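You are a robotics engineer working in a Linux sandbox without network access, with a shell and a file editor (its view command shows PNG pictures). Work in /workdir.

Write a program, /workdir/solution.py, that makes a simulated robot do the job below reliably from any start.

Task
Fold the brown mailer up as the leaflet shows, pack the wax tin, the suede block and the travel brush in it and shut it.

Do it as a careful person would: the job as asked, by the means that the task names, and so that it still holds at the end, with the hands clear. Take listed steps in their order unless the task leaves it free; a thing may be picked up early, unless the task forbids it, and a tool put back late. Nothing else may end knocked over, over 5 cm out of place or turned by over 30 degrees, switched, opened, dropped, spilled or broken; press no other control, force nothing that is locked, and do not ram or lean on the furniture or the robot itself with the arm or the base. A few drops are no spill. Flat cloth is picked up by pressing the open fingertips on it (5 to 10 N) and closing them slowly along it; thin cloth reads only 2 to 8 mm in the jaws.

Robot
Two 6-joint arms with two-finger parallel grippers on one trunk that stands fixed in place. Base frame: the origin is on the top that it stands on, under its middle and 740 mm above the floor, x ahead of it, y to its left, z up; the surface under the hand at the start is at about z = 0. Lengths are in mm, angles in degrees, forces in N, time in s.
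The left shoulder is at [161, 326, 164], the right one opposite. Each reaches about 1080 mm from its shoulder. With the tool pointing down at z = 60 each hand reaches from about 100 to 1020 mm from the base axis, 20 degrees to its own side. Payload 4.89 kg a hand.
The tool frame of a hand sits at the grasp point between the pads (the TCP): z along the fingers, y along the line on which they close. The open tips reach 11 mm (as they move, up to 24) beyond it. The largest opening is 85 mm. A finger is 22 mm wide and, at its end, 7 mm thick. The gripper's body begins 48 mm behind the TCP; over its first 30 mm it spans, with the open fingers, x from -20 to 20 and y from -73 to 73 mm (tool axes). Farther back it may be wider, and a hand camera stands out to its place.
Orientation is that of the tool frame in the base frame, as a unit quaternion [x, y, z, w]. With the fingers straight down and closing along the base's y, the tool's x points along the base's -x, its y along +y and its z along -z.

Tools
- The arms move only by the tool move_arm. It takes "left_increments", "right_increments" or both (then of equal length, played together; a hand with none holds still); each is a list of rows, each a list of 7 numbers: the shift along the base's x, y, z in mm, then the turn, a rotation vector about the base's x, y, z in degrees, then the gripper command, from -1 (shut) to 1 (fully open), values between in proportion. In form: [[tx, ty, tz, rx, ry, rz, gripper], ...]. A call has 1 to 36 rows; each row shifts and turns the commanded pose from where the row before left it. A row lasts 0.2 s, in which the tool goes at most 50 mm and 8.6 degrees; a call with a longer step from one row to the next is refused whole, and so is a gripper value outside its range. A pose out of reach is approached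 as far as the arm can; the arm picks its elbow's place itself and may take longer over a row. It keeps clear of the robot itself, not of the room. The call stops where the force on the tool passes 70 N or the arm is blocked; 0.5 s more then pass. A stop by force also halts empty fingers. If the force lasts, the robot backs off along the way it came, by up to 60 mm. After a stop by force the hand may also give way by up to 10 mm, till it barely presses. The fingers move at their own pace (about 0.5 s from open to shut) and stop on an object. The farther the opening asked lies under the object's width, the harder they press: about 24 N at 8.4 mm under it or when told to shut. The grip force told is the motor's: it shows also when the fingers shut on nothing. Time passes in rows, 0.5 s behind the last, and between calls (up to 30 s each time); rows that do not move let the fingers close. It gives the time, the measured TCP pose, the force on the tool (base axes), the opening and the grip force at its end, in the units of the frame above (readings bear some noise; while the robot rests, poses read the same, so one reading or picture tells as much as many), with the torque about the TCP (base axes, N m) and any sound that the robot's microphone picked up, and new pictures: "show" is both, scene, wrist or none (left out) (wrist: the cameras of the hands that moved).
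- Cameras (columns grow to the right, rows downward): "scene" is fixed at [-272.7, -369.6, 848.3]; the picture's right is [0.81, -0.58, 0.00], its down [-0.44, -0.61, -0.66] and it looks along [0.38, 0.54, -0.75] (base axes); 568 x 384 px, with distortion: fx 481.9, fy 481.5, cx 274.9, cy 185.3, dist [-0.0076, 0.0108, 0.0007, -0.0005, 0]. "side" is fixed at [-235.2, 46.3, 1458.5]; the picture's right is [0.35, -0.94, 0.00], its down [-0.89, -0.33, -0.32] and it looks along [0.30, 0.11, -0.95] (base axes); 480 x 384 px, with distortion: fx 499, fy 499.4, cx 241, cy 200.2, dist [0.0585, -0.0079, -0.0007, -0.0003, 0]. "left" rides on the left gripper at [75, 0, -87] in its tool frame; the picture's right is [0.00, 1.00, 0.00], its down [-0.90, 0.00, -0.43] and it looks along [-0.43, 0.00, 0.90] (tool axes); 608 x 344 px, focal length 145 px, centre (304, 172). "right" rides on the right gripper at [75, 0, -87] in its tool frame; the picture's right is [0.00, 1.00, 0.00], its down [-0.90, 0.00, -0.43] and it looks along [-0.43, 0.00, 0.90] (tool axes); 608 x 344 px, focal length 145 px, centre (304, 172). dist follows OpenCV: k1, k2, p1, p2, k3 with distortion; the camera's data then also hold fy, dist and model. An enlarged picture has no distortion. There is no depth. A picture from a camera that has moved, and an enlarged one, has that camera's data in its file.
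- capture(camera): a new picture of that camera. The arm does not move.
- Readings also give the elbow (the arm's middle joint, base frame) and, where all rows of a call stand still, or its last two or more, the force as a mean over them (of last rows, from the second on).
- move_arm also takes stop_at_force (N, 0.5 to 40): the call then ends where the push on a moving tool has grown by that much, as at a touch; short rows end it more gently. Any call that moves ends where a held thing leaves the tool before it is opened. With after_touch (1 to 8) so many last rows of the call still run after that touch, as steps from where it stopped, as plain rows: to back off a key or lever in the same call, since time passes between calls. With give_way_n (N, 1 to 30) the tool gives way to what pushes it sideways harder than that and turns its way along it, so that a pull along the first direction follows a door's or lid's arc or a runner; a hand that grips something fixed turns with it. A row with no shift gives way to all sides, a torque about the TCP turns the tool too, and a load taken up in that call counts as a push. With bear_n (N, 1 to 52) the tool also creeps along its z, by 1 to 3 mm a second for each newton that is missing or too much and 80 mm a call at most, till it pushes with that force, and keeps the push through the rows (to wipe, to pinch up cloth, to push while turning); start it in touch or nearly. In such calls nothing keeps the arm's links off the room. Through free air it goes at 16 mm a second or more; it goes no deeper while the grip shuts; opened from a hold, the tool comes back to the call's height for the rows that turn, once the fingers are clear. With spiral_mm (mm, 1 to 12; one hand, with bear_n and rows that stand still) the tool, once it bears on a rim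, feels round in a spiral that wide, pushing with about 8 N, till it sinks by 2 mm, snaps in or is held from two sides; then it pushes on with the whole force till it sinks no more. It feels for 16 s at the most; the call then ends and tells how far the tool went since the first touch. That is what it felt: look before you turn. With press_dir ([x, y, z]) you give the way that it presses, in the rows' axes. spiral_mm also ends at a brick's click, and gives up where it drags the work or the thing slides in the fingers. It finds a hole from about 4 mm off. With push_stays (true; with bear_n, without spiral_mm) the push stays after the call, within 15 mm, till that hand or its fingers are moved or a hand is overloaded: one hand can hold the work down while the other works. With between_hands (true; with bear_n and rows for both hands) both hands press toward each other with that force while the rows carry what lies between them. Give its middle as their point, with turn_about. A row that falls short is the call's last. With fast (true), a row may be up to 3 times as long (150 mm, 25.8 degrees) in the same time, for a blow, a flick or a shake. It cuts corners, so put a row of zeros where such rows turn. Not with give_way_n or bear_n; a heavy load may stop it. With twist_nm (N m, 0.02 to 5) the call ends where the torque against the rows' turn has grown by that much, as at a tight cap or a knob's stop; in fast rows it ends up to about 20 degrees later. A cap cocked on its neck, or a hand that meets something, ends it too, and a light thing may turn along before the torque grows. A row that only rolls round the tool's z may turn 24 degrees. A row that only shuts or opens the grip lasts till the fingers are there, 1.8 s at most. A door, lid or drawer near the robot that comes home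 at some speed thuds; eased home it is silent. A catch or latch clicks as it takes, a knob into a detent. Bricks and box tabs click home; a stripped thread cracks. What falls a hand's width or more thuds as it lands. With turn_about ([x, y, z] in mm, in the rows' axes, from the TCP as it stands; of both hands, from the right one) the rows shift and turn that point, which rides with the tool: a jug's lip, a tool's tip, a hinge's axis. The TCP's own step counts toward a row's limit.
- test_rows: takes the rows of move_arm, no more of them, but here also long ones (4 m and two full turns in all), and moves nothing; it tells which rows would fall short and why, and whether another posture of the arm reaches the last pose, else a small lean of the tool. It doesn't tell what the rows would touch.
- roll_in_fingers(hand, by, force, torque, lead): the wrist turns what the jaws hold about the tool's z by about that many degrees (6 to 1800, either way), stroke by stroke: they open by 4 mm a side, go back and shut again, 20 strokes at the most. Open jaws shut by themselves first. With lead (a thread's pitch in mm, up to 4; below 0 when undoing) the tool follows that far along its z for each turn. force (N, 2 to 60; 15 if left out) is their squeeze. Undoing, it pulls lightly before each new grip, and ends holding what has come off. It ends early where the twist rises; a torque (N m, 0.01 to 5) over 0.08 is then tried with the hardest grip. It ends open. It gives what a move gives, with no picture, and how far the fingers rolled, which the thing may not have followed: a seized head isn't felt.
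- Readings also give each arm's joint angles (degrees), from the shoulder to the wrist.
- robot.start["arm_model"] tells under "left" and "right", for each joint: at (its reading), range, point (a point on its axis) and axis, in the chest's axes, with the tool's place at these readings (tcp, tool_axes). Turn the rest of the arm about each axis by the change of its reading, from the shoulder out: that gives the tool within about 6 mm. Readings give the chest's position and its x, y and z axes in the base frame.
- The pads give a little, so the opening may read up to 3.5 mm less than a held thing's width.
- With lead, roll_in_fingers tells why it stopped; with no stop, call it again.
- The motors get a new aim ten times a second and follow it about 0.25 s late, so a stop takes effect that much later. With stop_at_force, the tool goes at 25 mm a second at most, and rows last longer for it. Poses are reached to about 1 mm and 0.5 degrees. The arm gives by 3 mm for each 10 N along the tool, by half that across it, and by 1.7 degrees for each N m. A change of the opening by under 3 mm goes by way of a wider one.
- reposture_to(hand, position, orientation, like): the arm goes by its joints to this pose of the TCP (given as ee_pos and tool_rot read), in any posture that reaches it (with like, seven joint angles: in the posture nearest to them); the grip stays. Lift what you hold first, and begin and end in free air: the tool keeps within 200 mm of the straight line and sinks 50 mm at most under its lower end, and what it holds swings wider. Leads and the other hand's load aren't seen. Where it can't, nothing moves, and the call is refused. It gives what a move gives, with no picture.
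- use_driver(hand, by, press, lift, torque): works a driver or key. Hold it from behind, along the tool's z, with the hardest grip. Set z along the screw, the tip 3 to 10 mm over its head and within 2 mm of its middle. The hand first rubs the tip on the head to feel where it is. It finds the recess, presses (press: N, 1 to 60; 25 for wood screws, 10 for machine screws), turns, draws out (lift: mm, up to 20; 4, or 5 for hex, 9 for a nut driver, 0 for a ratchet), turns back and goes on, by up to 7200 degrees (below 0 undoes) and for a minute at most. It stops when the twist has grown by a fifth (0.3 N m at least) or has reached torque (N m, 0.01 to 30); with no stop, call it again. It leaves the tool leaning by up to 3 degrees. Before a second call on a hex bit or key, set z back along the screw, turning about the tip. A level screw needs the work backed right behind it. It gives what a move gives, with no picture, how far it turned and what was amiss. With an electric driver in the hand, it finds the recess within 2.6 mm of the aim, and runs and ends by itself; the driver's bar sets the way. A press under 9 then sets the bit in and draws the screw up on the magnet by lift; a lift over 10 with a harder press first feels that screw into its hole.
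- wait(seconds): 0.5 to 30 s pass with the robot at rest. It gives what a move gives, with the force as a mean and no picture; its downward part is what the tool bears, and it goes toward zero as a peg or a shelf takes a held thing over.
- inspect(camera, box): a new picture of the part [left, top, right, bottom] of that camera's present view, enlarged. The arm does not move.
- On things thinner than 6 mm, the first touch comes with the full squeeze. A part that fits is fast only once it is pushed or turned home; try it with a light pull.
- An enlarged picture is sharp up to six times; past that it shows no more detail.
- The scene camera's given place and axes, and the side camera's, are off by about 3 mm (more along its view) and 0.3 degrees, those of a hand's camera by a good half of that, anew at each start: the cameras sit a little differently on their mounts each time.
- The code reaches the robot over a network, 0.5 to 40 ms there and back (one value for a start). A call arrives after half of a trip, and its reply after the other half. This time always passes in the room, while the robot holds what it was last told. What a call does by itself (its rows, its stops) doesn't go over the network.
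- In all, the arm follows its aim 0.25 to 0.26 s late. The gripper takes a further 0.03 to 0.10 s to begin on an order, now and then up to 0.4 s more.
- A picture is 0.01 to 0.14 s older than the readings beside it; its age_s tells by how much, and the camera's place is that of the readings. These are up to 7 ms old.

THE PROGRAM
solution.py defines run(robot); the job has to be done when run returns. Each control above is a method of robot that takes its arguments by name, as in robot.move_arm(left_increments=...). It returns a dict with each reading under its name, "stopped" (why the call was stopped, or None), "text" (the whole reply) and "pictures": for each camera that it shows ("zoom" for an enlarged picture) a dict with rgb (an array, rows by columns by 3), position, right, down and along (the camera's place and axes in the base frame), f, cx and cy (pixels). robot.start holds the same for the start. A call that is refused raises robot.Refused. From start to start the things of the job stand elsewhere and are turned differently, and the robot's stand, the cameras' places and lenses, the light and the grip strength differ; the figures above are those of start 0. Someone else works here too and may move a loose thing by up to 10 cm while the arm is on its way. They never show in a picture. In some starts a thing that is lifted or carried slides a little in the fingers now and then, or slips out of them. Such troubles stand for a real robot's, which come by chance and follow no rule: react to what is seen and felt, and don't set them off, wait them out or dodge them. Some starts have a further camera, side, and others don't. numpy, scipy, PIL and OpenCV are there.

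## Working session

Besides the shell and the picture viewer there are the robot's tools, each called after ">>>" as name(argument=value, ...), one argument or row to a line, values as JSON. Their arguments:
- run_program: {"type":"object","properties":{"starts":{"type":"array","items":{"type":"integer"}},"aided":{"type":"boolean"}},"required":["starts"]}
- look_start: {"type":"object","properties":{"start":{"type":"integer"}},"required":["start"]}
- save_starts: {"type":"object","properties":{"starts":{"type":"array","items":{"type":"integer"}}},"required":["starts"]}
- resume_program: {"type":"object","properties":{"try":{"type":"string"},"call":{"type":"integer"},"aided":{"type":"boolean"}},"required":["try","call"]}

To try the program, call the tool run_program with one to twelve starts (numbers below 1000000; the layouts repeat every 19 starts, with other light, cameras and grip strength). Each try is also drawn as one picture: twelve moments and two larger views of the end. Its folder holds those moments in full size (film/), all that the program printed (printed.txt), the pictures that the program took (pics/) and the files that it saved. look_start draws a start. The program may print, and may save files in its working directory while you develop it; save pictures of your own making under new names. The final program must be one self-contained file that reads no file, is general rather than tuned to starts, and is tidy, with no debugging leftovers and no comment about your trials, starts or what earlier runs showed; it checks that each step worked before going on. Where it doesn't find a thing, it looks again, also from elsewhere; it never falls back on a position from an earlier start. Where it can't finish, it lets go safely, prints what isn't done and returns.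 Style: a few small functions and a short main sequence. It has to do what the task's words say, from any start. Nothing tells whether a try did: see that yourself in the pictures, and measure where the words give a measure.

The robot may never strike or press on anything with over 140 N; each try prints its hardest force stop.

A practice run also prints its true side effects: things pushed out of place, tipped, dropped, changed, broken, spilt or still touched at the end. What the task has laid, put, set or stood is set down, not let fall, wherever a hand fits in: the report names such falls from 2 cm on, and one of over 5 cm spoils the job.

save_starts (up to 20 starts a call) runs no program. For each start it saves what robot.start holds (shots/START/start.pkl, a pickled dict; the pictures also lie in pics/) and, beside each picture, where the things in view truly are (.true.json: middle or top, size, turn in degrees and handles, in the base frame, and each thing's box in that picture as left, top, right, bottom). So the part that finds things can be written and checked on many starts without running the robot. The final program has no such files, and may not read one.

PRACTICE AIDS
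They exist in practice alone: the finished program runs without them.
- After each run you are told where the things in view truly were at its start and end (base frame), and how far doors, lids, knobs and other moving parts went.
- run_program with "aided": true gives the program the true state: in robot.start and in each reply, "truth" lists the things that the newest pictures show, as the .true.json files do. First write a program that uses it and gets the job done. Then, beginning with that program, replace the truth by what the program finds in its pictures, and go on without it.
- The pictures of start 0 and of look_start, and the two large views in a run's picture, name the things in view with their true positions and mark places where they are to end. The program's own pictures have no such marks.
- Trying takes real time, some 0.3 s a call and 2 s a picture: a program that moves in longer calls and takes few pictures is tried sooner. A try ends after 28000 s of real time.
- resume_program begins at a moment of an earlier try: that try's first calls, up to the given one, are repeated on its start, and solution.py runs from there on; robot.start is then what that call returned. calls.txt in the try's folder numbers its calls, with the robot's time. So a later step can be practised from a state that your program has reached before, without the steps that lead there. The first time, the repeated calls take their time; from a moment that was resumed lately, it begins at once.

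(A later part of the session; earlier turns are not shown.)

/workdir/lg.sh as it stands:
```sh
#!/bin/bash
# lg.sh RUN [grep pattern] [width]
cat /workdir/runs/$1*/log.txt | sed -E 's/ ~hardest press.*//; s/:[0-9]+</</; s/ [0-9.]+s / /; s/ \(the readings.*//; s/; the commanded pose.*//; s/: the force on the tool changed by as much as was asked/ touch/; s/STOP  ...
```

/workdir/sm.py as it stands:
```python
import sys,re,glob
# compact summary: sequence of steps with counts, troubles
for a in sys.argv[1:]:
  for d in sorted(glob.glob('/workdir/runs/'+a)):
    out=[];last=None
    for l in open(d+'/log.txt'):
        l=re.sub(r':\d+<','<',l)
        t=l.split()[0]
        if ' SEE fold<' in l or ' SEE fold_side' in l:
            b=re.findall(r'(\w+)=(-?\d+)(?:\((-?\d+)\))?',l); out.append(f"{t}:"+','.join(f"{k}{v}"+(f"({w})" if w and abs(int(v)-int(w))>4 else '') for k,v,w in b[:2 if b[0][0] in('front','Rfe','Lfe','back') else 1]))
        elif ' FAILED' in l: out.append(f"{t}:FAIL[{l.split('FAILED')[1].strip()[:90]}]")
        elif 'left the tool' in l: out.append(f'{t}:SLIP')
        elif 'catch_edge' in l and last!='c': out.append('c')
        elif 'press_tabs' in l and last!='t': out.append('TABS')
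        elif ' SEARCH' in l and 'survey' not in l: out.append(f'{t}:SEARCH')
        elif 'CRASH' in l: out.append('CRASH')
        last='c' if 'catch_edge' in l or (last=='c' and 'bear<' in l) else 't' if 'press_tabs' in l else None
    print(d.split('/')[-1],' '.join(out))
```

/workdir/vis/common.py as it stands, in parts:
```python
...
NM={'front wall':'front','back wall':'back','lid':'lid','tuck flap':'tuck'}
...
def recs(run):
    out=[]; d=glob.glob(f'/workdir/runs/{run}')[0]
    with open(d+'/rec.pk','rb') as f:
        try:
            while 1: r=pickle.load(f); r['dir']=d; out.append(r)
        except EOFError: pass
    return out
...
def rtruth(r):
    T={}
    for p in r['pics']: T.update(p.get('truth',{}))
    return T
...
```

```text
truly, at the end (base frame, mm): brown mailer middle [248.0, -17.0, 1.0], turned -91.0 degrees; wax tin middle [235.0, -47.0, 11.0], turned 79.0 degrees; brown mailer inside top [252.0, -17.0, 2.0], turned -91.0 degrees; suede block middle [281.0, -32.0, 10.0], turned -91.0 degrees; travel brush middle [249.0, 16.0, 13.0], turned 179.0 degrees; brown mailer left wall top middle [250.0, 67.0, 63.0], turned to 84.9 degrees (shut 90.0, open 0.0); brown mailer right wall top middle [246.0, -101.0, 63.0], turned to 82.2 degrees (shut 90.0, open 0.0); brown mailer right back ear middle [274.0, -101.0, 31.0], turned to 89.4 degrees (shut 90.0, open 0.0); brown mailer left back ear middle [278.0, 66.0, 31.0], turned to 89.4 degrees (shut 90.0, open 0.0); brown mailer left lid wing middle [253.0, 60.0, 40.0], turned to 92.6 degrees (shut 90.0, open 0.0); brown mailer right lid wing middle [249.0, -93.0, 40.0], turned to 92.4 degrees (shut 90.0, open 0.0); brown mailer left outer wall middle [250.0, 69.0, 32.0], turned to 89.6 degrees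 (shut 90.0, open 0.0); brown mailer right outer wall middle [246.0, -103.0, 32.0], turned to 89.6 degrees (shut 90.0, open 0.0); brown mailer left inner wall middle [250.0, 64.0, 33.0], turned to 94.5 degrees (shut 90.0, open 0.0); brown mailer right inner wall middle [246.0, -98.0, 33.0], turned to 97.1 degrees (shut 90.0, open 0.0); brown mailer left front ear middle [221.0, 67.0, 31.0], turned to 89.4 degrees (shut 90.0, open 0.0)
truly, parts that move: brown mailer tuck flap turns from 90 (shut) to 0 (open) degrees: -0 at the start, -0 to 108.8 on the way, 87 at the end; brown mailer right lid wing turns from 90 (shut) to 0 (open) degrees: 0 at the start, 0 to 172 on the way, 92.4 at the end; brown mailer left lid wing turns from 90 (shut) to 0 (open) degrees: 0 at the start, 0 to 172 on the way, 92.6 at the end; brown mailer lid turns from 90 (shut) to 0 (open) degrees: -0 at the start, -75.1 to 92.2 on the way, 92.1 at the end; brown mailer right back ear turns from 90 (shut) to 0 (open) degrees: 0 at the start, -27.7 to 147.9 on the way, 89.4 at the end; brown mailer left back ear turns from 90 (shut) to 0 (open) degrees: 0 at the start, -27.7 to 147.8 on the way, 89.4 at the end; brown mailer back wall turns from 90 (shut) to 0 (open) degrees: -0 at the start, -0.1 to 149.4 on the way, 87.7 at the end; brown mailer left inner wall turns from 90 (shut) to 0 (open) degrees: -0 at the start, -0 to 124.6 on the way, 94.5 at the end
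The mailer is folded, packed and shut.

start 410: the program ran to its end; ended at 767 s after 408 calls; force stops 0; side effects: none; picture: runs/053_start410/film.png
truly, at the start (base frame, mm): brown mailer middle [222.0, -91.0, 1.0], turned 87.0 degrees; wax tin middle [122.0, 287.0, 9.0], turned 106.0 degrees; brown mailer inside top [218.0, -90.0, 2.0], turned 87.0 degrees; suede block middle [248.0, -439.0, 8.0], turned 70.0 degrees; travel brush middle [22.0, 124.0, 11.0], turned 173.0 degrees; brown mailer right front ear middle [305.0, 10.0, 1.0], turned to -0.0 degrees (shut 90.0, open 0.0); brown mailer front wall middle [301.0, -95.0, 1.0], turned to -0.0 degrees (shut 90.0, open 0.0); brown mailer right inner wall middle [231.0, 92.0, 1.0], turned to -0.0 degrees (shut 90.0, open 0.0); brown mailer left front ear middle [295.0, -199.0, 1.0], turned to -0.0 degrees (shut 90.0, open 0.0); brown mailer right outer wall middle [228.0, 26.0, 1.0], turned to -0.0 degrees (shut 90.0, open 0.0)
truly, at the end (base frame, mm): brown mailer middle [239.0, -15.0, 1.0], turned -92.0 degrees; suede block middle [270.0, -28.0, 10.0], turned 89.0 degrees; travel brush middle [246.0, 18.0, 13.0], turned -3.0 degrees; brown mailer left wall top middle [242.0, 69.0, 63.0], turned to 86.9 degrees (shut 90.0, open 0.0); brown mailer right wall top middle [237.0, -99.0, 63.0], turned to 94.0 degrees (shut 90.0, open 0.0); brown mailer left back ear middle [270.0, 68.0, 31.0], turned to 89.4 degrees (shut 90.0, open 0.0); brown mailer right back ear middle [265.0, -99.0, 31.0], turned to 89.4 degrees (shut 90.0, open 0.0); brown mailer left lid wing middle [245.0, 61.0, 39.0], turned to 92.9 degrees (shut 90.0, open 0.0); brown mailer right lid wing middle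 [241.0, -91.0, 39.0], turned to 93.2 degrees (shut 90.0, open 0.0); brown mailer left outer wall middle [242.0, 71.0, 32.0], turned to 89.5 degrees (shut 90.0, open 0.0); brown mailer right outer wall middle [237.0, -101.0, 32.0], turned to 89.6 degrees (shut 90.0, open 0.0); brown mailer left inner wall middle [242.0, 66.0, 33.0], turned to 92.5 degrees (shut 90.0, open 0.0); brown mailer right inner wall middle [237.0, -96.0, 32.0], turned to 85.3 degrees (shut 90.0, open 0.0); brown mailer left front ear middle [213.0, 70.0, 31.0], turned to 89.4 degrees (shut 90.0, open 0.0); brown mailer right front ear middle [208.0, -97.0, 31.0], turned to 89.4 degrees (shut 90.0, open 0.0); brown mailer lid middle [243.0, -15.0, 62.0], turned to 93.3 degrees (shut 90.0, open 0.0)
truly, parts that move: brown mailer right front ear turns from 90 (shut) to 0 (open) degrees: -0 at the start, -23.1 to 94.8 on the way, 89.4 at the end; brown mailer front wall turns from 90 (shut) to 0 (open) degrees: -0 at the start, -0 to 147.6 on the way, 87.4 at the end; brown mailer right inner wall turns from 90 (shut) to 0 (open) degrees: -0 at the start, -0.1 to 125.8 on the way, 85.3 at the end; brown mailer left front ear turns from 90 (shut) to 0 (open) degrees: -0 at the start, -23.1 to 91.7 on the way, 89.4 at the end; brown mailer right outer wall turns from 90 (shut) to 0 (open) degrees: -0 at the start, -0 to 90.6 on the way, 89.6 at the end; brown mailer left outer wall turns from 90 (shut) to 0 (open) degrees: -0 at the start, -0 to 90.4 on the way, 89.5 at the end; brown mailer left wall top turns from 90 (shut) to 0 (open) degrees: -0 at the start, -0.1 to 89.2 on the way, 86.9 at the end; brown mailer left inner wall turns from 90 (shut) to 0 (open) degrees: -0 at the start, -0.1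 to 125.1 on the way, 92.5 at the end
The mailer is folded, packed and shut.

start 411: the program ran to its end; ended at 621 s after 312 calls; force stops 0; side effects: none; picture: runs/053_start411/film.png
truly, at the start (base frame, mm): brown mailer middle [184.0, 44.0, 1.0], turned -92.0 degrees; wax tin middle [62.0, -213.0, 9.0], turned 104.0 degrees; brown mailer inside top [188.0, 43.0, 2.0], turned -92.0 degrees; suede block middle [199.0, 245.0, 10.0], turned 164.0 degrees; travel brush middle [187.0, -145.0, 13.0], turned 49.0 degrees; mailer leaflet middle [445.0, 458.0, 133.0], turned -94.0 degrees; brown mailer left lid wing middle [345.0, 139.0, 1.0], turned to 0.0 degrees (shut 90.0, open 0.0); brown mailer tuck flap middle [417.0, 36.0, 1.0], turned to -0.0 degrees (shut 90.0, open 0.0); brown mailer right lid wing middle [339.0, -62.0, 1.0], turned to 0.0 degrees (shut 90.0, open 0.0); brown mailer lid middle [342.0, 38.0, 1.0], turned to -0.0 degrees (shut 90.0, open 0.0); brown mailer left back ear middle [265.0, 145.0, 1.0], turned to 0.0 degrees (shut 90.0, open 0.0); brown mailer right back ear middle [258.0, -63.0, 1.0], turned to 0.0 degrees (shut 90.0, open 0.0)
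truly, at the end (base frame, mm): brown mailer middle [243.0, -18.0, 1.0], turned -89.0 degrees; wax tin middle [226.0, -42.0, 11.0], turned -96.0 degrees; brown mailer inside top [247.0, -18.0, 2.0], turned -89.0 degrees; suede block middle [274.0, -33.0, 10.0], turned 91.0 degrees; travel brush middle [246.0, 13.0, 13.0], turned -1.0 degrees; brown mailer left wall top middle [241.0, 66.0, 63.0], turned to 84.8 degrees (shut 90.0, open 0.0); brown mailer right wall top middle [244.0, -102.0, 63.0], turned to 83.7 degrees (shut 90.0, open 0.0); brown mailer right back ear middle [272.0, -101.0, 31.0], turned to 89.4 degrees (shut 90.0, open 0.0); brown mailer left back ear middle [270.0, 66.0, 31.0], turned to 89.4 degrees (shut 90.0, open 0.0); brown mailer left lid wing middle [245.0, 58.0, 39.0], turned to 93.2 degrees (shut 90.0, open 0.0); brown mailer right lid wing middle [247.0, -94.0, 39.0], turned to 92.8 degrees (shut 90.0, open 0.0); brown mailer left outer wall middle [241.0, 68.0, 32.0], turned to 89.6 degrees (shut 90.0, open 0.0); brown mailer right outer wall middle [244.0, -104.0, 32.0], turned to 89.6 degrees (shut 90.0, open 0.0); brown mailer left inner wall middle [241.0, 63.0, 33.0], turned to 94.5 degrees (shut 90.0, open 0.0); brown mailer right inner wall middle [244.0, -99.0, 33.0], turned to 95.6 degrees (shut 90.0, open 0.0); brown mailer left front ear middle [213.0, 65.0, 31.0], turned to 89.4 degrees (shut 90.0, open 0.0)
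truly, parts that move: brown mailer left lid wing turns from 90 (shut) to 0 (open) degrees: 0 at the start, 0 to 172 on the way, 93.2 at the end; brown mailer tuck flap turns from 90 (shut) to 0 (open) degrees: -0 at the start, -0 to 108 on the way, 86.4 at the end; brown mailer right lid wing turns from 90 (shut) to 0 (open) degrees: 0 at the start, 0 to 172 on the way, 92.8 at the end; brown mailer lid turns from 90 (shut) to 0 (open) degrees: -0 at the start, -73.8 to 93.3 on the way, 93 at the end; brown mailer left back ear turns from 90 (shut) to 0 (open) degrees: 0 at the start, -26.1 to 146 on the way, 89.4 at the end; brown mailer right back ear turns from 90 (shut) to 0 (open) degrees: 0 at the start, -26.1 to 148.3 on the way, 89.4 at the end; brown mailer left outer wall turns from 90 (shut) to 0 (open) degrees: -0 at the start, -0 to 90.4 on the way, 89.6 at the end; brown mailer left wall top turns from 90 (shut) to 0 (open) degrees: -0 at the start, -0.1 to 88.1 on the way, 84.8 at the end
The mailer is folded, packed and shut.
```

```bash
cd /workdir; python3 sm.py '053_start401' '053_start410' '053_start404' '053_start408'; ./lg.sh 053_start401 'right_walls|fold_side|roll_side|push_till|lift_side|hold_front|SEE|FAIL' 200 | tail -75
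```

```text
053_start401 17:FAIL[pick<transfer stopped in row 16 (left hand): the arm was blocked (arm near the robot's bod] c 157:back79,lid-36 c 190:front89,Lfe-12 227:Rfe90(96),Rbe90 262:Lfe90,Lbe90 282:front87,back81 c 315:SLIP 318:SLIP 327:front89(78),Rw44 327:front89(78),Rw44 374:Rw46 374:Rw46 419:Rw45 419:Rw45
053_start410 c c 206:back80,lid-34 231:front85,Lfe-7 269:Rfe90(95),Rbe90 303:Lfe90,Lbe90 324:front86,back82 c 368:Rw90 TABS 398:FAIL[press_tabs<fold_side a side wall's tabs did not click home] c 446:Lw90 467:SLIP 484:SEARCH 654:back85,lid-8 677:back87,lid-8 696:back86,lid39 717:tuck59 747:lid84 766:lid90
053_start404 c 174:back80,lid-34 c 207:front88,Lfe-12 218:FAIL[sweep_ear<fold_ear stopped in row 8 (left hand): the force on the tool passed its limit at] 267:Rfe90,Rbe90 301:Lfe90,Lbe90 322:front89,back83 c 362:Rw89 c 402:Lw90 504:back85,lid-8 528:back84,lid-5 548:back88,lid39 568:tuck65 598:lid95 623:lid84
053_start408 c 163:back79,lid-35 c 178:FAIL[catch_edge<lift_flap stopped in row 4 (left hand): the force on the tool passed its limit ] c 217:front89,Lfe-13 256:Rfe90(95),Rbe90 289:Lfe90(96),Lbe90 310:front89,back81 c 353:Rw88 c c 402:Lw89 558:back85,lid-6 581:back85,lid-6 600:back91,lid37 620:tuck64 650:lid81 669:lid83
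276   c140 right_walls<fold lF[-2 -3 25] R[31 106 145]
282   c141 right_walls<fold lF[-2 -1 24] R[162 81 214]
282 SEE fold<fold_tray p142 [246 -19 -88] 248/252 err[ 0.3 -0.4 -0.4] front=87(88) back=81(81) lid=-33(-34)
284   c144 lift_side<fold_side L[-44 -3 85] R[160 80 214]
287   c145 lift_side<fold_side L[122 -11 87] e[-0. -2.9 1.7] R[231 23 84]
288   c146 press<lift_side L[124 -9 15]
290   c147 press<lift_side L[122 -7 4] e[-0.2 0.8 9.9] lF[-3 -5 22]
291   c149 lift_flap<lift_side lF[-4 -6 30] R[230 22 46]
291 SEE lift_flap<lift_side p150 [245 -18 -87] 57/57 err[-1.2 -1.3  0. ] Ri=1(0)
299   c156 lift_flap<lift_side lF[-8 -7 31] R[230 23 47]
299 SEE lift_flap<lift_side p157 [245 -18 -87] 51/51 err[-0.2 -2.1  0.4] Ri=26(24)
303   c159 roll_side<fold_side lF[-8 -6 31] R[229 28 86]
304   c160 hold_floor<roll_side L[123 -7 85] R[229 28 86]
306   c161 hold_floor<roll_side L[-61 1 85]
309   c164 roll_side<fold_side lF[-3 -7 24] R[226 28 7]
315   c165 roll_side<fold_side lF[-1 0 3] R[78 29 27] e[-5.3 -0.1 2.6] o7.4 STOP row 27 (right hand): the held thing left the tool
316   c166 roll_side<fold_side L[-39 2 4] e[2.8 2.3 8.2] lF[7 3 18] R[80 28 26] e[-3. -0.7 1.6] rF[-12 -1 3] o6.1
318   c167 push_till_click<roll_side lF[0 0 3] R[80 29 22] e[-3.1 -0.4 5. ] o6.7 STOP row 3 (right hand): the held thing left the tool
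319   c168 push_till_click<roll_side L[-39 2 4] e[3. 2.5 8. ] lF[10 2 24] R[80 29 21] e[-3.1 0.1 3.6] rF[-10 -2 10] o6.7
320   c169 push_till_click<roll_side lF[9 1 24] R[80 29 17] e[-2.8 0. 6. ] rF[-7 0 12] o6.7
320   c170 push_till_click<roll_side lF[9 2 22] R[80 28 16] e[-3.2 -0.5 9.8] rF[-5 -2 28] o6.7
321   c171 push_till_click<roll_side lF[8 1 23] R[80 28 15] e[-3.1 -0.9 12.3] rF[-5 0 34] o6.7
322   c172 push_till_click<roll_side lF[8 2 23] R[80 28 15] e[-2.9 -1.1 14.4] rF[-6 -4 46] o6.7
323   c173 push_till_click<roll_side lF[9 2 23] R[80 28 14] e[-2.8 -1.3 16.4] rF[-11 -1 49] o6.7
324   c174 push_till_click<roll_side lF[8 2 23] R[80 27 14] e[-3. -1.7 18.5] rF[-11 -2 59] o6.7
327   c175 roll_side<fold_side lF[6 2 24] R[131 0 130] o20.4
327 SEE fold_side<fold p176 [253 -12 -89] 152/235 err[-2.2 -3.6 -1.8] front=89(78) Rw=44 Rr=81(29) Ri=95(73)
327 SEE fold<fold_tray p178 [253 -12 -89] 149/224 err[-2.4 -3.4 -1.7] front=89(78) Rw=44 Rr=85(29) Ri=95(73)
339 SEE look_over<fold p184 [254 -12 -87] 397/482 err[ 0.3 -2.3 -0.1] Rw=46(48) Rr=41(29) Ri=93(73)
341   c186 roll_side<fold_side R[230 27 84]
342   c187 hold_front_wall<roll_side L[-168 74 215] R[231 28 85]
344   c188 hold_front_wall<roll_side L[-61 -56 85] o50.1
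348   c189 hold_front_wall<roll_side L[-41 -48 11] o2.0
348   c190 press<hold_front_wall L[-41 -48 13] o2.0
350   c191 press<hold_front_wall L[-42 -48 11] e[-0.2 0.8 15.2] lF[-5 -4 42] o2.0
352   c193 roll_side<fold_side lF[-3 1 28] R[228 27 5]
358   c194 roll_side<fold_side lF[-3 1 25] R[82 29 27] e[-1.4 -0.4 2.9] rF[-4 -5 5] o6.2
360   c195 push_till_click<roll_side lF[-3 1 25] R[82 30 22] e[-1.6 0.6 5.5] rF[-3 -2 11] o6.2
360   c196 push_till_click<roll_side lF[-1 2 23] R[81 30 18] e[-2. 0.6 6.8] rF[-2 0 16] o7.4
362   c197 push_till_click<roll_side lF[0 2 22] R[82 30 17] e[-1.6 0.5 11.2] rF[0 -3 32] o7.2
363   c198 push_till_click<roll_side lF[-3 0 24] R[82 29 17] e[-1.6 0.4 13.8] rF[-1 -3 39] o7.2
363   c199 push_till_click<roll_side lF[-4 1 25] R[82 29 16] e[-1.7 0.5 15.8] rF[0 -2 45] o6.7
365   c200 push_till_click<roll_side lF[-2 1 22] R[81 29 16] e[-1.8 -0.4 17.5] rF[0 -2 52] o7.1
365   c201 push_till_click<roll_side lF[-1 2 21] R[82 28 15] e[-1.7 -0.6 19.6] rF[-1 0 60] o7.1
369   c202 roll_side<fold_side lF[-3 0 24] R[131 -1 130] o20.7
370   c203 let_go<fold_side lF[-2 1 24] R[131 0 130] o20.7
372   c204 let_go<fold_side L[-42 -48 12] e[0.7 0.7 9.1] o35.8
373   c205 let_go<fold_side L[-54 -51 46] o35.8
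374   c206 let_go<fold_side L[-52 -51 129] o35.8
374 SEE fold_side<fold p207 [253 -10 -87] 424/491 err[-1.4 -1.5 -0.2] Rw=46(49) Rr=80(30) Ri=93(74)
374 SEE fold<fold_tray p209 [253 -10 -87] 437/509 err[-1.4 -1.5 -0.1] Rw=46(49) Rr=79(30) Ri=93(74)
383 SEE look_over<fold p214 [252 -11 -87] 491/520 err[ 0.  -2.   0.1] Rw=47(49) Rr=30(30) Ri=93(74)
385   c216 roll_side<fold_side R[230 27 86]
386   c217 hold_front_wall<roll_side L[-168 76 216] R[230 27 86]
388   c218 hold_front_wall<roll_side L[-60 -55 85] o50.2
392   c219 hold_front_wall<roll_side L[-41 -49 11] o2.0
392   c220 press<hold_front_wall L[-42 -49 12] o2.0
394   c221 press<hold_front_wall L[-42 -48 10] e[0.4 0.4 14.4] lF[-7 -6 40] o2.0
396   c223 roll_side<fold_side lF[-4 -1 28] R[226 28 7]
402   c224 roll_side<fold_side lF[-3 0 27] R[83 29 27] rF[-3 -5 6] o6.4
404   c225 push_till_click<roll_side lF[-2 1 26] R[83 30 21] e[-0.6 0.6 4.5] rF[-3 -1 10] o6.4
405   c226 push_till_click<roll_side lF[0 0 24] R[82 30 18] e[-1. 0.8 6.9] rF[-3 -2 18] o7.4
406   c227 push_till_click<roll_side lF[-2 0 27] R[82 30 17] e[-0.9 0.9 11.4] rF[-1 -1 29] o7.4
407   c228 push_till_click<roll_side lF[-1 1 23] R[82 30 17] e[-0.8 0.7 14. ] rF[1 0 40] o7.4
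408   c229 push_till_click<roll_side lF[-3 -1 26] R[83 29 17] e[-0.7 0.3 16.1] rF[1 -1 49] o7.6
408   c230 push_till_click<roll_side lF[-4 0 28] R[83 29 16] e[-0.6 0.2 18.4] rF[-1 -2 52] o7.3
409   c231 push_till_click<roll_side lF[0 0 24] R[82 29 16] e[-0.8 0.2 20.4] rF[2 -3 62] o7.7
413   c232 roll_side<fold_side lF[1 0 24] R[131 1 130] o20.3
415   c233 let_go<fold_side lF[2 1 24] R[130 0 130] o20.3
417   c234 let_go<fold_side L[-41 -48 11] e[1.2 1.1 9. ] o36.0
418   c235 let_go<fold_side L[-53 -49 44] o36.0
419   c236 let_go<fold_side L[-54 -48 128] o36.0
419 SEE fold_side<fold p237 [252 -10 -87] 440/505 err[-1.2 -1.6 -0.6] Rw=45(49) Rr=72(30) Ri=89(75)
419 SEE fold<fold_tray p239 [252 -10 -87] 440/505 err[-1.2 -1.6 -0.6] Rw=45(49) Rr=71(30) Ri=89(75)
428 SEE look_over<fold p244 [251 -11 -87] 439/551 err[-0.6 -1.5 -0.3] Rw=46(49) Rr=75(30) Ri=94(75)
```

```bash
cd /workdir && ./lg.sh 053_start410 'fold_side|roll_side|push_till|press_tabs' 220 | head -50; ./lg.sh 053_start404 'STOP' 220 | grep -v touch;  ./lg.sh 053_start408 'STOP' 220 | grep -v touch
```

```text
326   c168 lift_side<fold_side L[-43 -2 86] R[160 79 215]
329   c169 lift_side<fold_side L[123 -8 85] R[231 24 85]
345   c183 roll_side<fold_side lF[-6 -3 30] R[232 29 85]
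346   c184 hold_floor<roll_side L[123 -7 84] R[232 29 84]
348   c185 hold_floor<roll_side L[-59 0 85]
351   c188 roll_side<fold_side lF[-3 -3 23] R[229 29 5]
358   c189 roll_side<fold_side lF[-3 -2 23] R[84 29 24] rF[0 -3 -1] o6.4
359   c190 push_till_click<roll_side lF[-3 -1 23] R[84 29 22] e[0.4 -0.1 4.9] rF[3 -2 15] o6.4
360   c191 push_till_click<roll_side lF[-3 -2 22] R[84 29 17] e[0.1 0.2 6.2] rF[3 -1 18] o6.4
361   c192 push_till_click<roll_side lF[-3 -2 24] R[84 29 15] e[-0.1 0.1 9.2] rF[4 -1 26] o6.4
362   c193 push_till_click<roll_side lF[-4 -2 23] R[84 29 14] e[-0.6 -0.1 11. ] rF[-2 -1 36] o6.6
363   c194 push_till_click<roll_side lF[-2 -2 22] R[84 29 14] e[-0.6 -0.2 13.1] rF[2 -4 43] o6.6
363   c195 push_till_click<roll_side lF[-2 -2 22] R[84 29 13] e[-0.6 -0.3 15.4] rF[2 -3 51] o6.6
364   c196 push_till_click<roll_side lF[-2 -1 22] R[84 28 13] e[-0.6 -0.6 17.5] rF[1 -2 56] o6.6
368   c197 roll_side<fold_side lF[-2 -2 22] R[131 -1 130] o20.1 ~heard: click
368 SEE fold_side<fold p198 [242 -13 -89] 199/235 err[-0.1 -1.3 -0.4] Rw=90 Rr=85(86) Ri=94(94)
370   c200 press_tabs<fold_side L[-42 -2 84]
371   c201 press_tabs<fold_side L[-150 0 130]
372   c202 press_tabs<fold_side R[81 0 69]
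373   c203 push_till_click<press_tabs R[81 0 63] rF[1 -1 9]
374   c204 push_till_click<press_tabs R[81 0 63] e[0. 0.1 5.3] rF[2 -3 17]
375   c205 push_till_click<press_tabs R[80 0 63] e[-0.4 0.1 8.4] rF[5 -5 27]
376   c206 push_till_click<press_tabs R[80 0 63] e[-1.3 0.2 11.3] rF[2 -7 30]
377   c207 push_till_click<press_tabs R[80 0 63] e[-1.5 0.3 14.1] rF[4 -8 40]
378   c208 push_till_click<press_tabs R[80 0 63] e[-2.1 0.4 17. ] rF[2 -8 47]
379   c209 push_till_click<press_tabs R[80 1 62] e[-2.2 0.5 19.4] rF[4 -9 56]
380   c210 press_tabs<fold_side R[81 0 88]
381   c211 press_tabs<fold_side R[80 -20 70]
382   c212 push_till_click<press_tabs R[80 -19 63] rF[0 -1 9]
383   c213 push_till_click<press_tabs R[80 -19 63] e[-0.9 0.6 4.9] rF[1 -1 17]
384   c214 push_till_click<press_tabs R[80 -19 63] e[-1. 0.6 7.8] rF[2 -2 24]
385   c215 push_till_click<press_tabs R[80 -19 62] e[-0.9 0.8 10.3] rF[3 -5 32]
386   c216 push_till_click<press_tabs R[80 -19 62] e[-1.3 0.8 13.2] rF[5 -6 40]
387   c217 push_till_click<press_tabs R[80 -19 62] e[-2. 0.9 15.9] rF[2 -8 48]
388   c218 push_till_click<press_tabs R[79 -19 61] e[-2.2 0.9 18.8] rF[5 -9 58]
389   c219 press_tabs<fold_side R[81 -20 88]
390   c220 press_tabs<fold_side R[80 20 69]
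392   c221 push_till_click<press_tabs R[80 20 63] rF[0 -2 6]
392   c222 push_till_click<press_tabs R[80 20 62] e[-0.8 0.2 4.5] rF[1 -2 12]
393   c223 push_till_click<press_tabs R[80 20 62] e[-0.5 0.4 7.2] rF[2 -4 20]
394   c224 push_till_click<press_tabs R[80 20 62] e[-0.5 0.4 9.9] rF[4 -3 24]
395   c225 push_till_click<press_tabs R[80 21 61] e[-1.1 0.5 12.5] rF[5 -7 36]
396   c226 push_till_click<press_tabs R[80 21 61] e[-1.8 0.5 15.2] rF[3 -9 45]
396   c227 push_till_click<press_tabs R[80 21 60] e[-2.4 0.7 17.6] rF[1 -9 48]
398   c228 press_tabs<fold_side R[81 20 88]
398 FAILED press_tabs<fold_side a side wall's tabs did not click home
407   c235 lift_side<fold_side L[-176 82 215] R[145 77 214]
411   c236 lift_side<fold_side L[-231 23 86] R[-122 -8 84]
427   c250 roll_side<fold_side L[-233 29 85] rF[4 -2 31]
428   c251 hold_floor<roll_side L[-233 29 85] R[-120 -8 85]
218   c116 sweep_ear<fold_ear lF[-1 -1 8] R[104 -27 23] e[-9.2 -14.1 -61.8] STOP row 8 (left hand): the force on the tool passed its limit at 70 N
178   c91 catch_edge<lift_flap lF[0 0 4] R[57 -113 0] e[3.4 -29.8 -48.9] STOP row 4 (left hand): the force on the tool passed its limit at 70 N
```

```bash
cd /workdir && cat vis/common.py | head -60; cat vis/v3.py; ls runs/053_start401 runs/053_start401/film; ./lg.sh 053_start401 'sweep_ear|right_walls|SEE fold' 200 | sed -n 1,50p
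```

```text
import os; os.environ["OPENBLAS_NUM_THREADS"]="1"
import pickle,glob,sys,cv2,json,time,numpy as np
np.set_printoptions(precision=1,suppress=True,linewidth=200)
for f in sorted(glob.glob('/workdir/src/[a-x]_*.py')): exec(compile(open(f).read(),f,'exec'),globals())
LAY=json.load(open('/workdir/loc/layouts.json'))
def kp(run,k): return pickle.load(open(glob.glob(f'/workdir/runs/{run}/k{k:02d}_*.pk')[0],'rb'))
def proj(p,X):
    d=(np.asarray(X,float)-p['position'])@np.array([p['right'],p['down'],p['along']]).T
    return d[...,:2]/d[...,2:]*p['f']+[p['cx'],p['cy']]
def say(*a,**k): pass
log=look=say
NM={'front wall':'front','back wall':'back','lid':'lid','tuck flap':'tuck'}
for s in('left','right'): NM.update({f'{s} front ear':f'{s} front ear',f'{s} back ear':f'{s} back ear',f'{s} lid wing':f'{s} wing',f'{s} outer wall':f'{s} wall',f'{s} wall top':f'{s} rim',f'{s} inner wall':f'{s} inner'})
def true_shape(T,last):
    s=dict(last); P={NM[n[13:]]:t for n,t in T.items() if 'now' in t}
    for n,t in P.items(): s[n]=t['now']
    ys=[];cs=[]
    for n,t in P.items():
        if n in('front','back','lid','tuck') or n.endswith(('wall','rim','inner')): ys.append((bearing(t['axis'])-bearing(PANELS[n][2])-s['yaw']+180)%360-180+s['yaw'])
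    if ys: s['yaw']=np.mean(ys)
    for n,t in P.items():
        if PANELS[n][0]=='floor': cs.append(np.array(t['pivot'][:2])-spin(z=s['yaw']).apply([*PANELS[n][1],0])[:2])
    if 'brown mailer' in T: cs.append(T['brown mailer']['centre'][:2])
    if cs: s['x'],s['y']=np.mean(cs,0)
    return s
def draw(p,shape,col=(255,255,0)):
    im=p['rgb'].copy(); m=silhouette(p,folded(shape,CORNERS)); im[cv2.morphologyEx(m,cv2.MORPH_GRADIENT,np.ones((2,2),np.uint8))>0]=col; return im
def tile(ims,n=3,f='/workdir/v.png'):
    ims=list(ims)
    while len(ims)%n: ims.append(ims[0]*0)
    cv2.imwrite(f,np.vstack([np.hstack(ims[i:i+n]) for i in range(0,len(ims),n)])[...,::-1])
def pics_of(d): return [tinted({**d['pics'][c],'hand':h}) for h,c in HANDS.items() if c in d['pics']]
CAMD={(h,i):(2 if i<3 else .2) for h in HANDS for i in range(6)}
def true_mount(run,ks=range(0,15)):
    s=flat(240,-10,-90); data=[]
    for i,f in enumerate(sorted(glob.glob(f'/workdir/runs/{run}/k*.pk'))):
        d=pickle.load(open(f,'rb')); s=true_shape(d['truth'],s)
        if i in ks and d['tag']!='item': data.append((s,pics_of(d)))
    m=dict.fromkeys(CAMD,0.)
    for near in(4,2,1.5,1):
        E=[];J=[]
        for s,ps in data:
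            pts=np.vstack(folded(s,EDGES)); sh=[{**s,**m},*({**s,**m,k:m[k]+.1} for k in m)]
            for p in ps: e,j=edge_errors(p,sh,[pts]*13,10); E.append(e); J.append(j*10)
        e=np.concatenate(E); J=np.vstack(J); w=J.T/(1+(e/near)**2)**2/16; sp=vec(*CAMD.values())
        st=np.linalg.solve(w@J+np.diag(sp**-2),w@e-vec(*m.values())/sp**2); m={k:m[k]+x for k,x in zip(m,st)}
    return m
def recs(run):
    out=[]; d=glob.glob(f'/workdir/runs/{run}')[0]
    with open(d+'/rec.pk','rb') as f:
        try:
            while 1: r=pickle.load(f); r['dir']=d; out.append(r)
        except EOFError: pass
    return out
def rpics(r): return [tinted({**p,'rgb':cv2.imread(f"{r['dir']}/pics/{p['n']:03d}_{p['cam']}.png")[...,::-1].copy()}) for p in r['pics']]
def rtruth(r):
    T={}
    for p in r['pics']: T.update(p.get('truth',{}))
    return T
def rec(run,n,kind=None): return next(r for r in recs(run) if r['pics'][0]['n']==n and kind in(None,r['kind']))
from common import *
ims=[]
for a in sys.argv[1:]:
    run,n=a.split(':'); r=rec(run.replace('_','_start'),int(n),'follow'); ts=true_shape(rtruth(r),r['seen'])
    for p in rpics(r):
        im=draw(p,ts,(0,255,0)); im=draw({**p,'rgb':im},r['seen'],(255,0,255)); ims.append(im)
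tile(ims,2)
runs/053_start401:
calls.txt
film
film.png
log.txt
pics
printed.txt
rec.pk
solution.py

runs/053_start401/film:
00_0s.png
01_18s.png
02_48s.png
03_71s.png
04_106s.png
05_133s.png
06_165s.png
07_197s.png
08_254s.png
09_299s.png
10_370s.png
11_431s.png
157 SEE fold<fold_tray p81 [240 -17 -90] 258/259 err[-1.2 -1.3  0.1] back=79(80) lid=-36(-37) tuck=39 Lbe=-16(-10) Rbe=-9(-10)
190 SEE fold<fold_tray p102 [241 -17 -89] 341/349 err[-0.6 -1.9  0. ] front=89(87) Lfe=-12(-10) Rfe=-11(-10)
191   c104 hold_floor<sweep_ear L[-43 15 85] R[67 -95 91]
194   c105 hold_floor<sweep_ear L[-59 -1 85]
198   c108 sweep_ear<fold_ear lF[-4 -4 23] R[116 -89 11]
206   c109 sweep_ear<fold_ear lF[-3 -2 22] R[112 -13 85]
206 SEE fold_ear<fold_ears p110 [244 -19 -88] 172/175 err[ 0.5 -0.3 -0.2] front=69(70)
211   c112 sweep_ear<fold_ear lF[-3 -2 22] R[117 81 13]
218   c113 sweep_ear<fold_ear lF[-2 -1 22] R[60 28 19]
220   c114 sweep_ear<fold_ear lF[-2 -1 21] R[112 12 85]
220 SEE fold_ear<fold_ears p115 [245 -19 -88] 195/197 err[ 0.2  0.2 -0.4] back=70(68)
227 SEE fold<fold_tray p121 [245 -17 -88] 167/171 err[-0.7  0.3 -0.4] Rfe=90(96) Rbe=90(90)
232   c123 sweep_ear<fold_ear L[-112 -88 10] e[3.1 0.4 -0.3] rF[3 -4 24]
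240   c124 sweep_ear<fold_ear L[-114 -12 84] rF[2 -4 24]
240 SEE fold_ear<fold_ears p125 [244 -17 -87] 194/198 err[-0.7 -0.9  0.3] front=76(77)
244   c127 sweep_ear<fold_ear L[-116 80 14] rF[2 -5 25]
252   c128 sweep_ear<fold_ear L[-60 28 18] rF[1 -3 22]
254   c129 sweep_ear<fold_ear L[-114 14 84] rF[1 -2 22]
254 SEE fold_ear<fold_ears p130 [245 -17 -87] 199/199 err[-1.1 -0.7  0.4] back=70(69)
262 SEE fold<fold_tray p137 [245 -18 -88] 191/200 err[-0.8 -0.1  0. ] Lfe=90(90) Lbe=90(90)
269   c139 right_walls<fold lF[-3 -2 24] R[60 -78 91] e[2.4 2.3 0.8]
276   c140 right_walls<fold lF[-2 -3 25] R[31 106 145]
282   c141 right_walls<fold lF[-2 -1 24] R[162 81 214]
282 SEE fold<fold_tray p142 [246 -19 -88] 248/252 err[ 0.3 -0.4 -0.4] front=87(88) back=81(81) lid=-33(-34)
327 SEE fold_side<fold p176 [253 -12 -89] 152/235 err[-2.2 -3.6 -1.8] front=89(78) Rw=44 Rr=81(29) Ri=95(73)
327 SEE fold<fold_tray p178 [253 -12 -89] 149/224 err[-2.4 -3.4 -1.7] front=89(78) Rw=44 Rr=85(29) Ri=95(73)
374 SEE fold_side<fold p207 [253 -10 -87] 424/491 err[-1.4 -1.5 -0.2] Rw=46(49) Rr=80(30) Ri=93(74)
374 SEE fold<fold_tray p209 [253 -10 -87] 437/509 err[-1.4 -1.5 -0.1] Rw=46(49) Rr=79(30) Ri=93(74)
419 SEE fold_side<fold p237 [252 -10 -87] 440/505 err[-1.2 -1.6 -0.6] Rw=45(49) Rr=72(30) Ri=89(75)
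419 SEE fold<fold_tray p239 [252 -10 -87] 440/505 err[-1.2 -1.6 -0.6] Rw=45(49) Rr=71(30) Ri=89(75)
```

View /workdir/runs/053_start401/film.png

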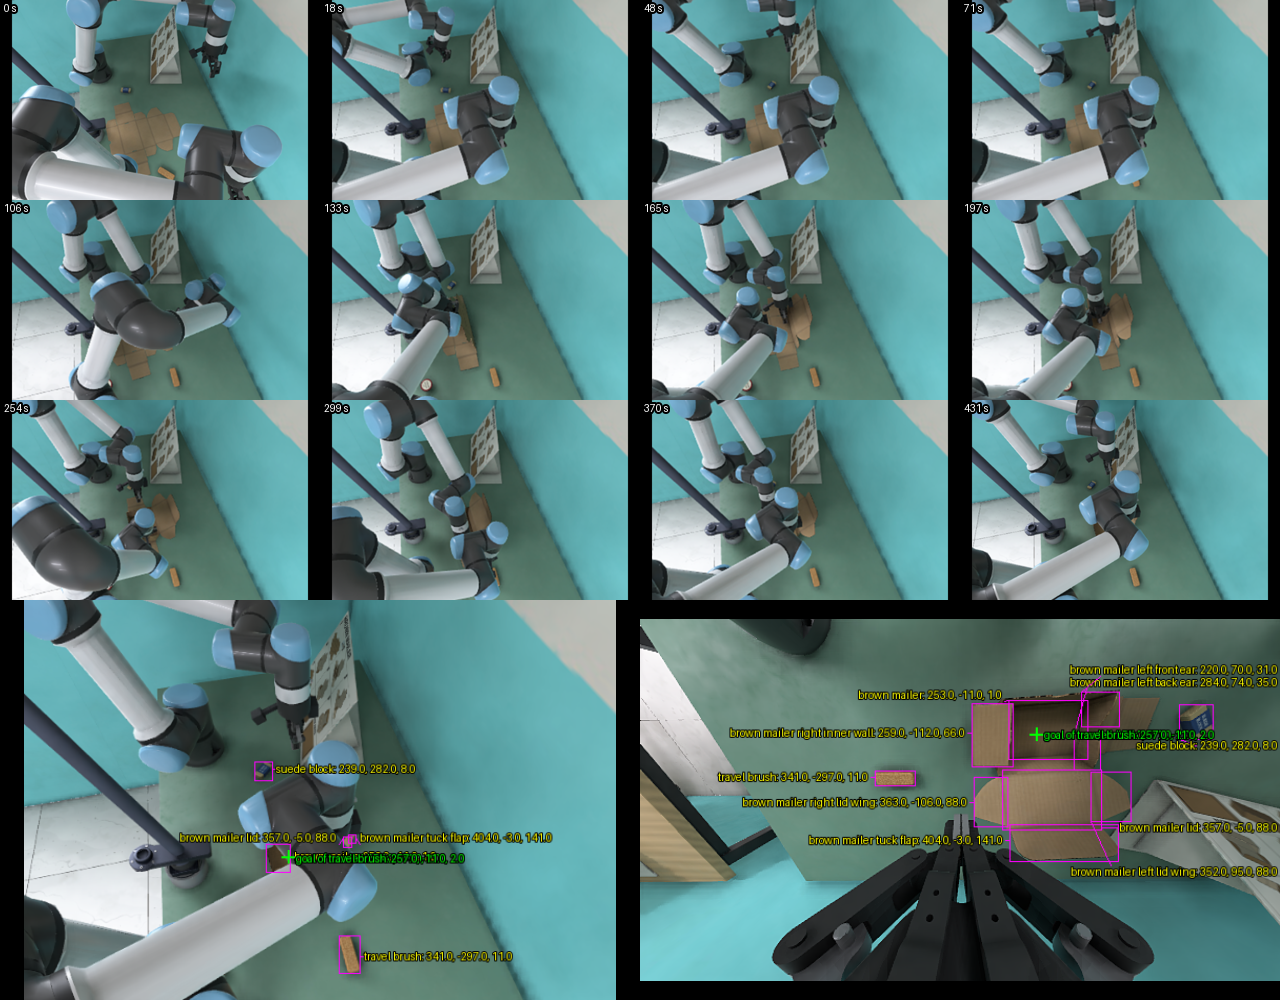

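```bash
cd /workdir/vis && python3 - <<'E'
from common import *
for r in recs('053_start401'):
    if r['kind']=='follow' and r['t']>255:
        T=rtruth(r); P={NM[n[13:]]:t['now'] for n,t in T.items() if 'now' in t}
        print(round(r['t']),r['pics'][0]['n'],{k:P.get(k) for k in('front','back','lid','right front ear','right back ear','right wall','right rim','right inner')})
E
cd /workdir; grep -h "roll_side<fold_side.*o[4-8]\.[0-9]" runs/05[03]*/log.txt 2>/dev/null | head -0; for d in runs/053_*; do echo $d $(grep -E "roll_side:[0-9]+<fold_side.* o[4-8]\.[0-9]" $d/log.txt | sed -E 's/.*fold_side//' | cut -c1-90 | tr '\n' '|'); done; grep -n "c165" runs/053_start401/log.txt | cut -c1-600; sed -n '/^165/,+1p' runs/053_start401/calls.txt | cut -c1-300
```

```text
262 137 {'front': 76.9, 'back': 68.7, 'lid': -37.3, 'right front ear': 95.5, 'right back ear': 89.6, 'right wall': 0.0, 'right rim': None, 'right inner': None}
282 142 {'front': 87.5, 'back': 81.3, 'lid': -34.3, 'right front ear': 95.5, 'right back ear': 89.6, 'right wall': None, 'right rim': None, 'right inner': None}
291 150 {'front': 87.5, 'back': 81.1, 'lid': -34.4, 'right front ear': 95.5, 'right back ear': 89.6, 'right wall': 0.3, 'right rim': 0.8, 'right inner': 0.1}
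299 157 {'front': 87.5, 'back': 81.0, 'lid': -34.4, 'right front ear': 95.4, 'right back ear': 89.6, 'right wall': 0.3, 'right rim': 1.4, 'right inner': 23.8}
327 176 {'front': 77.8, 'back': 77.1, 'lid': -35.8, 'right front ear': 88.0, 'right back ear': None, 'right wall': None, 'right rim': 29.2, 'right inner': 72.7}
327 178 {'front': 77.8, 'back': 77.1, 'lid': -35.8, 'right front ear': 88.0, 'right back ear': None, 'right wall': None, 'right rim': 29.2, 'right inner': 72.7}
339 184 {'front': None, 'back': None, 'lid': -36.0, 'right front ear': 88.0, 'right back ear': 86.9, 'right wall': 48.1, 'right rim': 29.2, 'right inner': 72.6}
374 207 {'front': 87.6, 'back': 75.1, 'lid': None, 'right front ear': 89.8, 'right back ear': 87.2, 'right wall': 48.9, 'right rim': 29.9, 'right inner': 74.1}
374 209 {'front': 87.6, 'back': 75.1, 'lid': None, 'right front ear': 89.8, 'right back ear': 87.2, 'right wall': 48.9, 'right rim': 29.9, 'right inner': 74.1}
383 214 {'front': None, 'back': None, 'lid': -38.8, 'right front ear': 89.8, 'right back ear': 87.2, 'right wall': 48.9, 'right rim': 29.9, 'right inner': 74.1}
419 237 {'front': 87.6, 'back': 74.8, 'lid': None, 'right front ear': 89.8, 'right back ear': 87.2, 'right wall': 48.9, 'right rim': 29.6, 'right inner': 74.7}
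419 239 {'front': 87.6, 'back': 74.8, 'lid': None, 'right front ear': 89.8, 'right back ear': 87.2, 'right wall': 48.9, 'right rim': 29.6, 'right inner': 74.7}
428 244 {'front': None, 'back': None, 'lid': -40.3, 'right front ear': 89.8, 'right back ear': 87.2, 'right wall': 48.9, 'right rim': 29.6, 'right inner': 74.7}
runs/053_start400 lF[1 -4 27] R[82 26 27] e[-1.4 -3.1 3.3] rF[-3 -6 8] o6.3| L[-84 25 28] e[-0.5 -4.1 3.8] lF[-1 -6 8] o6.5 rF[4 -2 22]|
runs/053_start401 lF[-1 0 3] R[78 29 27] e[-5.3 -0.1 2.6] o7.4 STOP stopped in row 27 (right hand): the hel| L[-39 2 4] e[2.8 2.3 8.2] lF[7 3 18] R[80 28 26] e[-3. -0.7 1.6] rF[-12 -1 3] o6.1| lF[-3 1 25] R[82 29 27] e[-1.4 -0.4 2.9] rF[-4 -5 5] o6.2| lF[-3 0 27] R[83 29 27] rF[-3 -5 6] o6.4|
runs/053_start402 lF[1 -1 22] R[82 29 26] rF[-7 -3 4] o5.9| L[-82 27 26] e[1.1 -2.4 1.7] lF[1 -4 6] o6.2 rF[4 -2 21]|
runs/053_start403 lF[-4 0 22] R[83 29 26] rF[1 -4 5] o6.0| L[-83 28 25] lF[4 -3 1] o6.5 rF[-1 -2 23]|
runs/053_start404 lF[-1 -4 25] R[81 28 27] e[-2.1 -0.5 3.2] rF[-6 -4 6] o6.6| L[-83 28 28] e[0.7 -0.6 3.7] lF[6 -4 4] o6.4 rF[1 -2 23]|
runs/053_start405 lF[-2 -2 22] R[83 28 27] e[-0.6 -0.7 3.1] rF[-1 -5 7] o6.0| L[-82 29 27] e[1.6 -0.2 2.8] lF[5 -2 5] o5.9 rF[2 -5 24]|
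runs/053_start406 lF[-2 0 25] R[85 31 26] e[1.3 2.3 2.1] rF[0 -5 4] o6.4| L[-83 28 26] lF[7 -1 4] o6.2 rF[-2 -4 25]|
runs/053_start407 lF[-5 0 23] R[82 28 29] e[-0.9 -0.7 4.5] rF[3 -5 6] o7.0| L[-83 25 28] e[0.6 -3.5 4.4] lF[-1 -3 5] o6.0 rF[2 -2 27]|
runs/053_start408 lF[-2 -6 26] R[84 29 26] rF[-6 -2 6] o5.9| L[-83 29 27] lF[6 -4 6] o6.4 rF[0 -4 22]|
runs/053_start409 lF[-3 -3 23] R[84 28 28] e[0.3 -1.3 4.1] rF[0 -5 6] o6.9| L[-84 29 26] lF[3 -3 6] o6.5 rF[2 1 19]|
runs/053_start410 lF[-3 -2 23] R[84 29 24] rF[0 -3 -1] o6.4| L[-82 29 28] e[1.2 -0.3 3.6] lF[4 -5 8] o6.4 rF[-1 -4 23]|
runs/053_start411 lF[-5 1 23] R[83 26 28] e[-0.2 -2.9 4.3] rF[6 -9 11] o6.3| L[-82 29 28] e[1.5 0.5 3.6] lF[2 -2 6] o6.5 rF[3 -1 23]|
149:315   c165 roll_side:1081<fold_side lF[-1 0 3] R[78 29 27] e[-5.3 -0.1 2.6] o7.4 STOP stopped in row 27 (right hand): the held thing left the tool; the commanded pose is now the measured one
165 315.2 s move_arm
166 316.4 s move_arm
```

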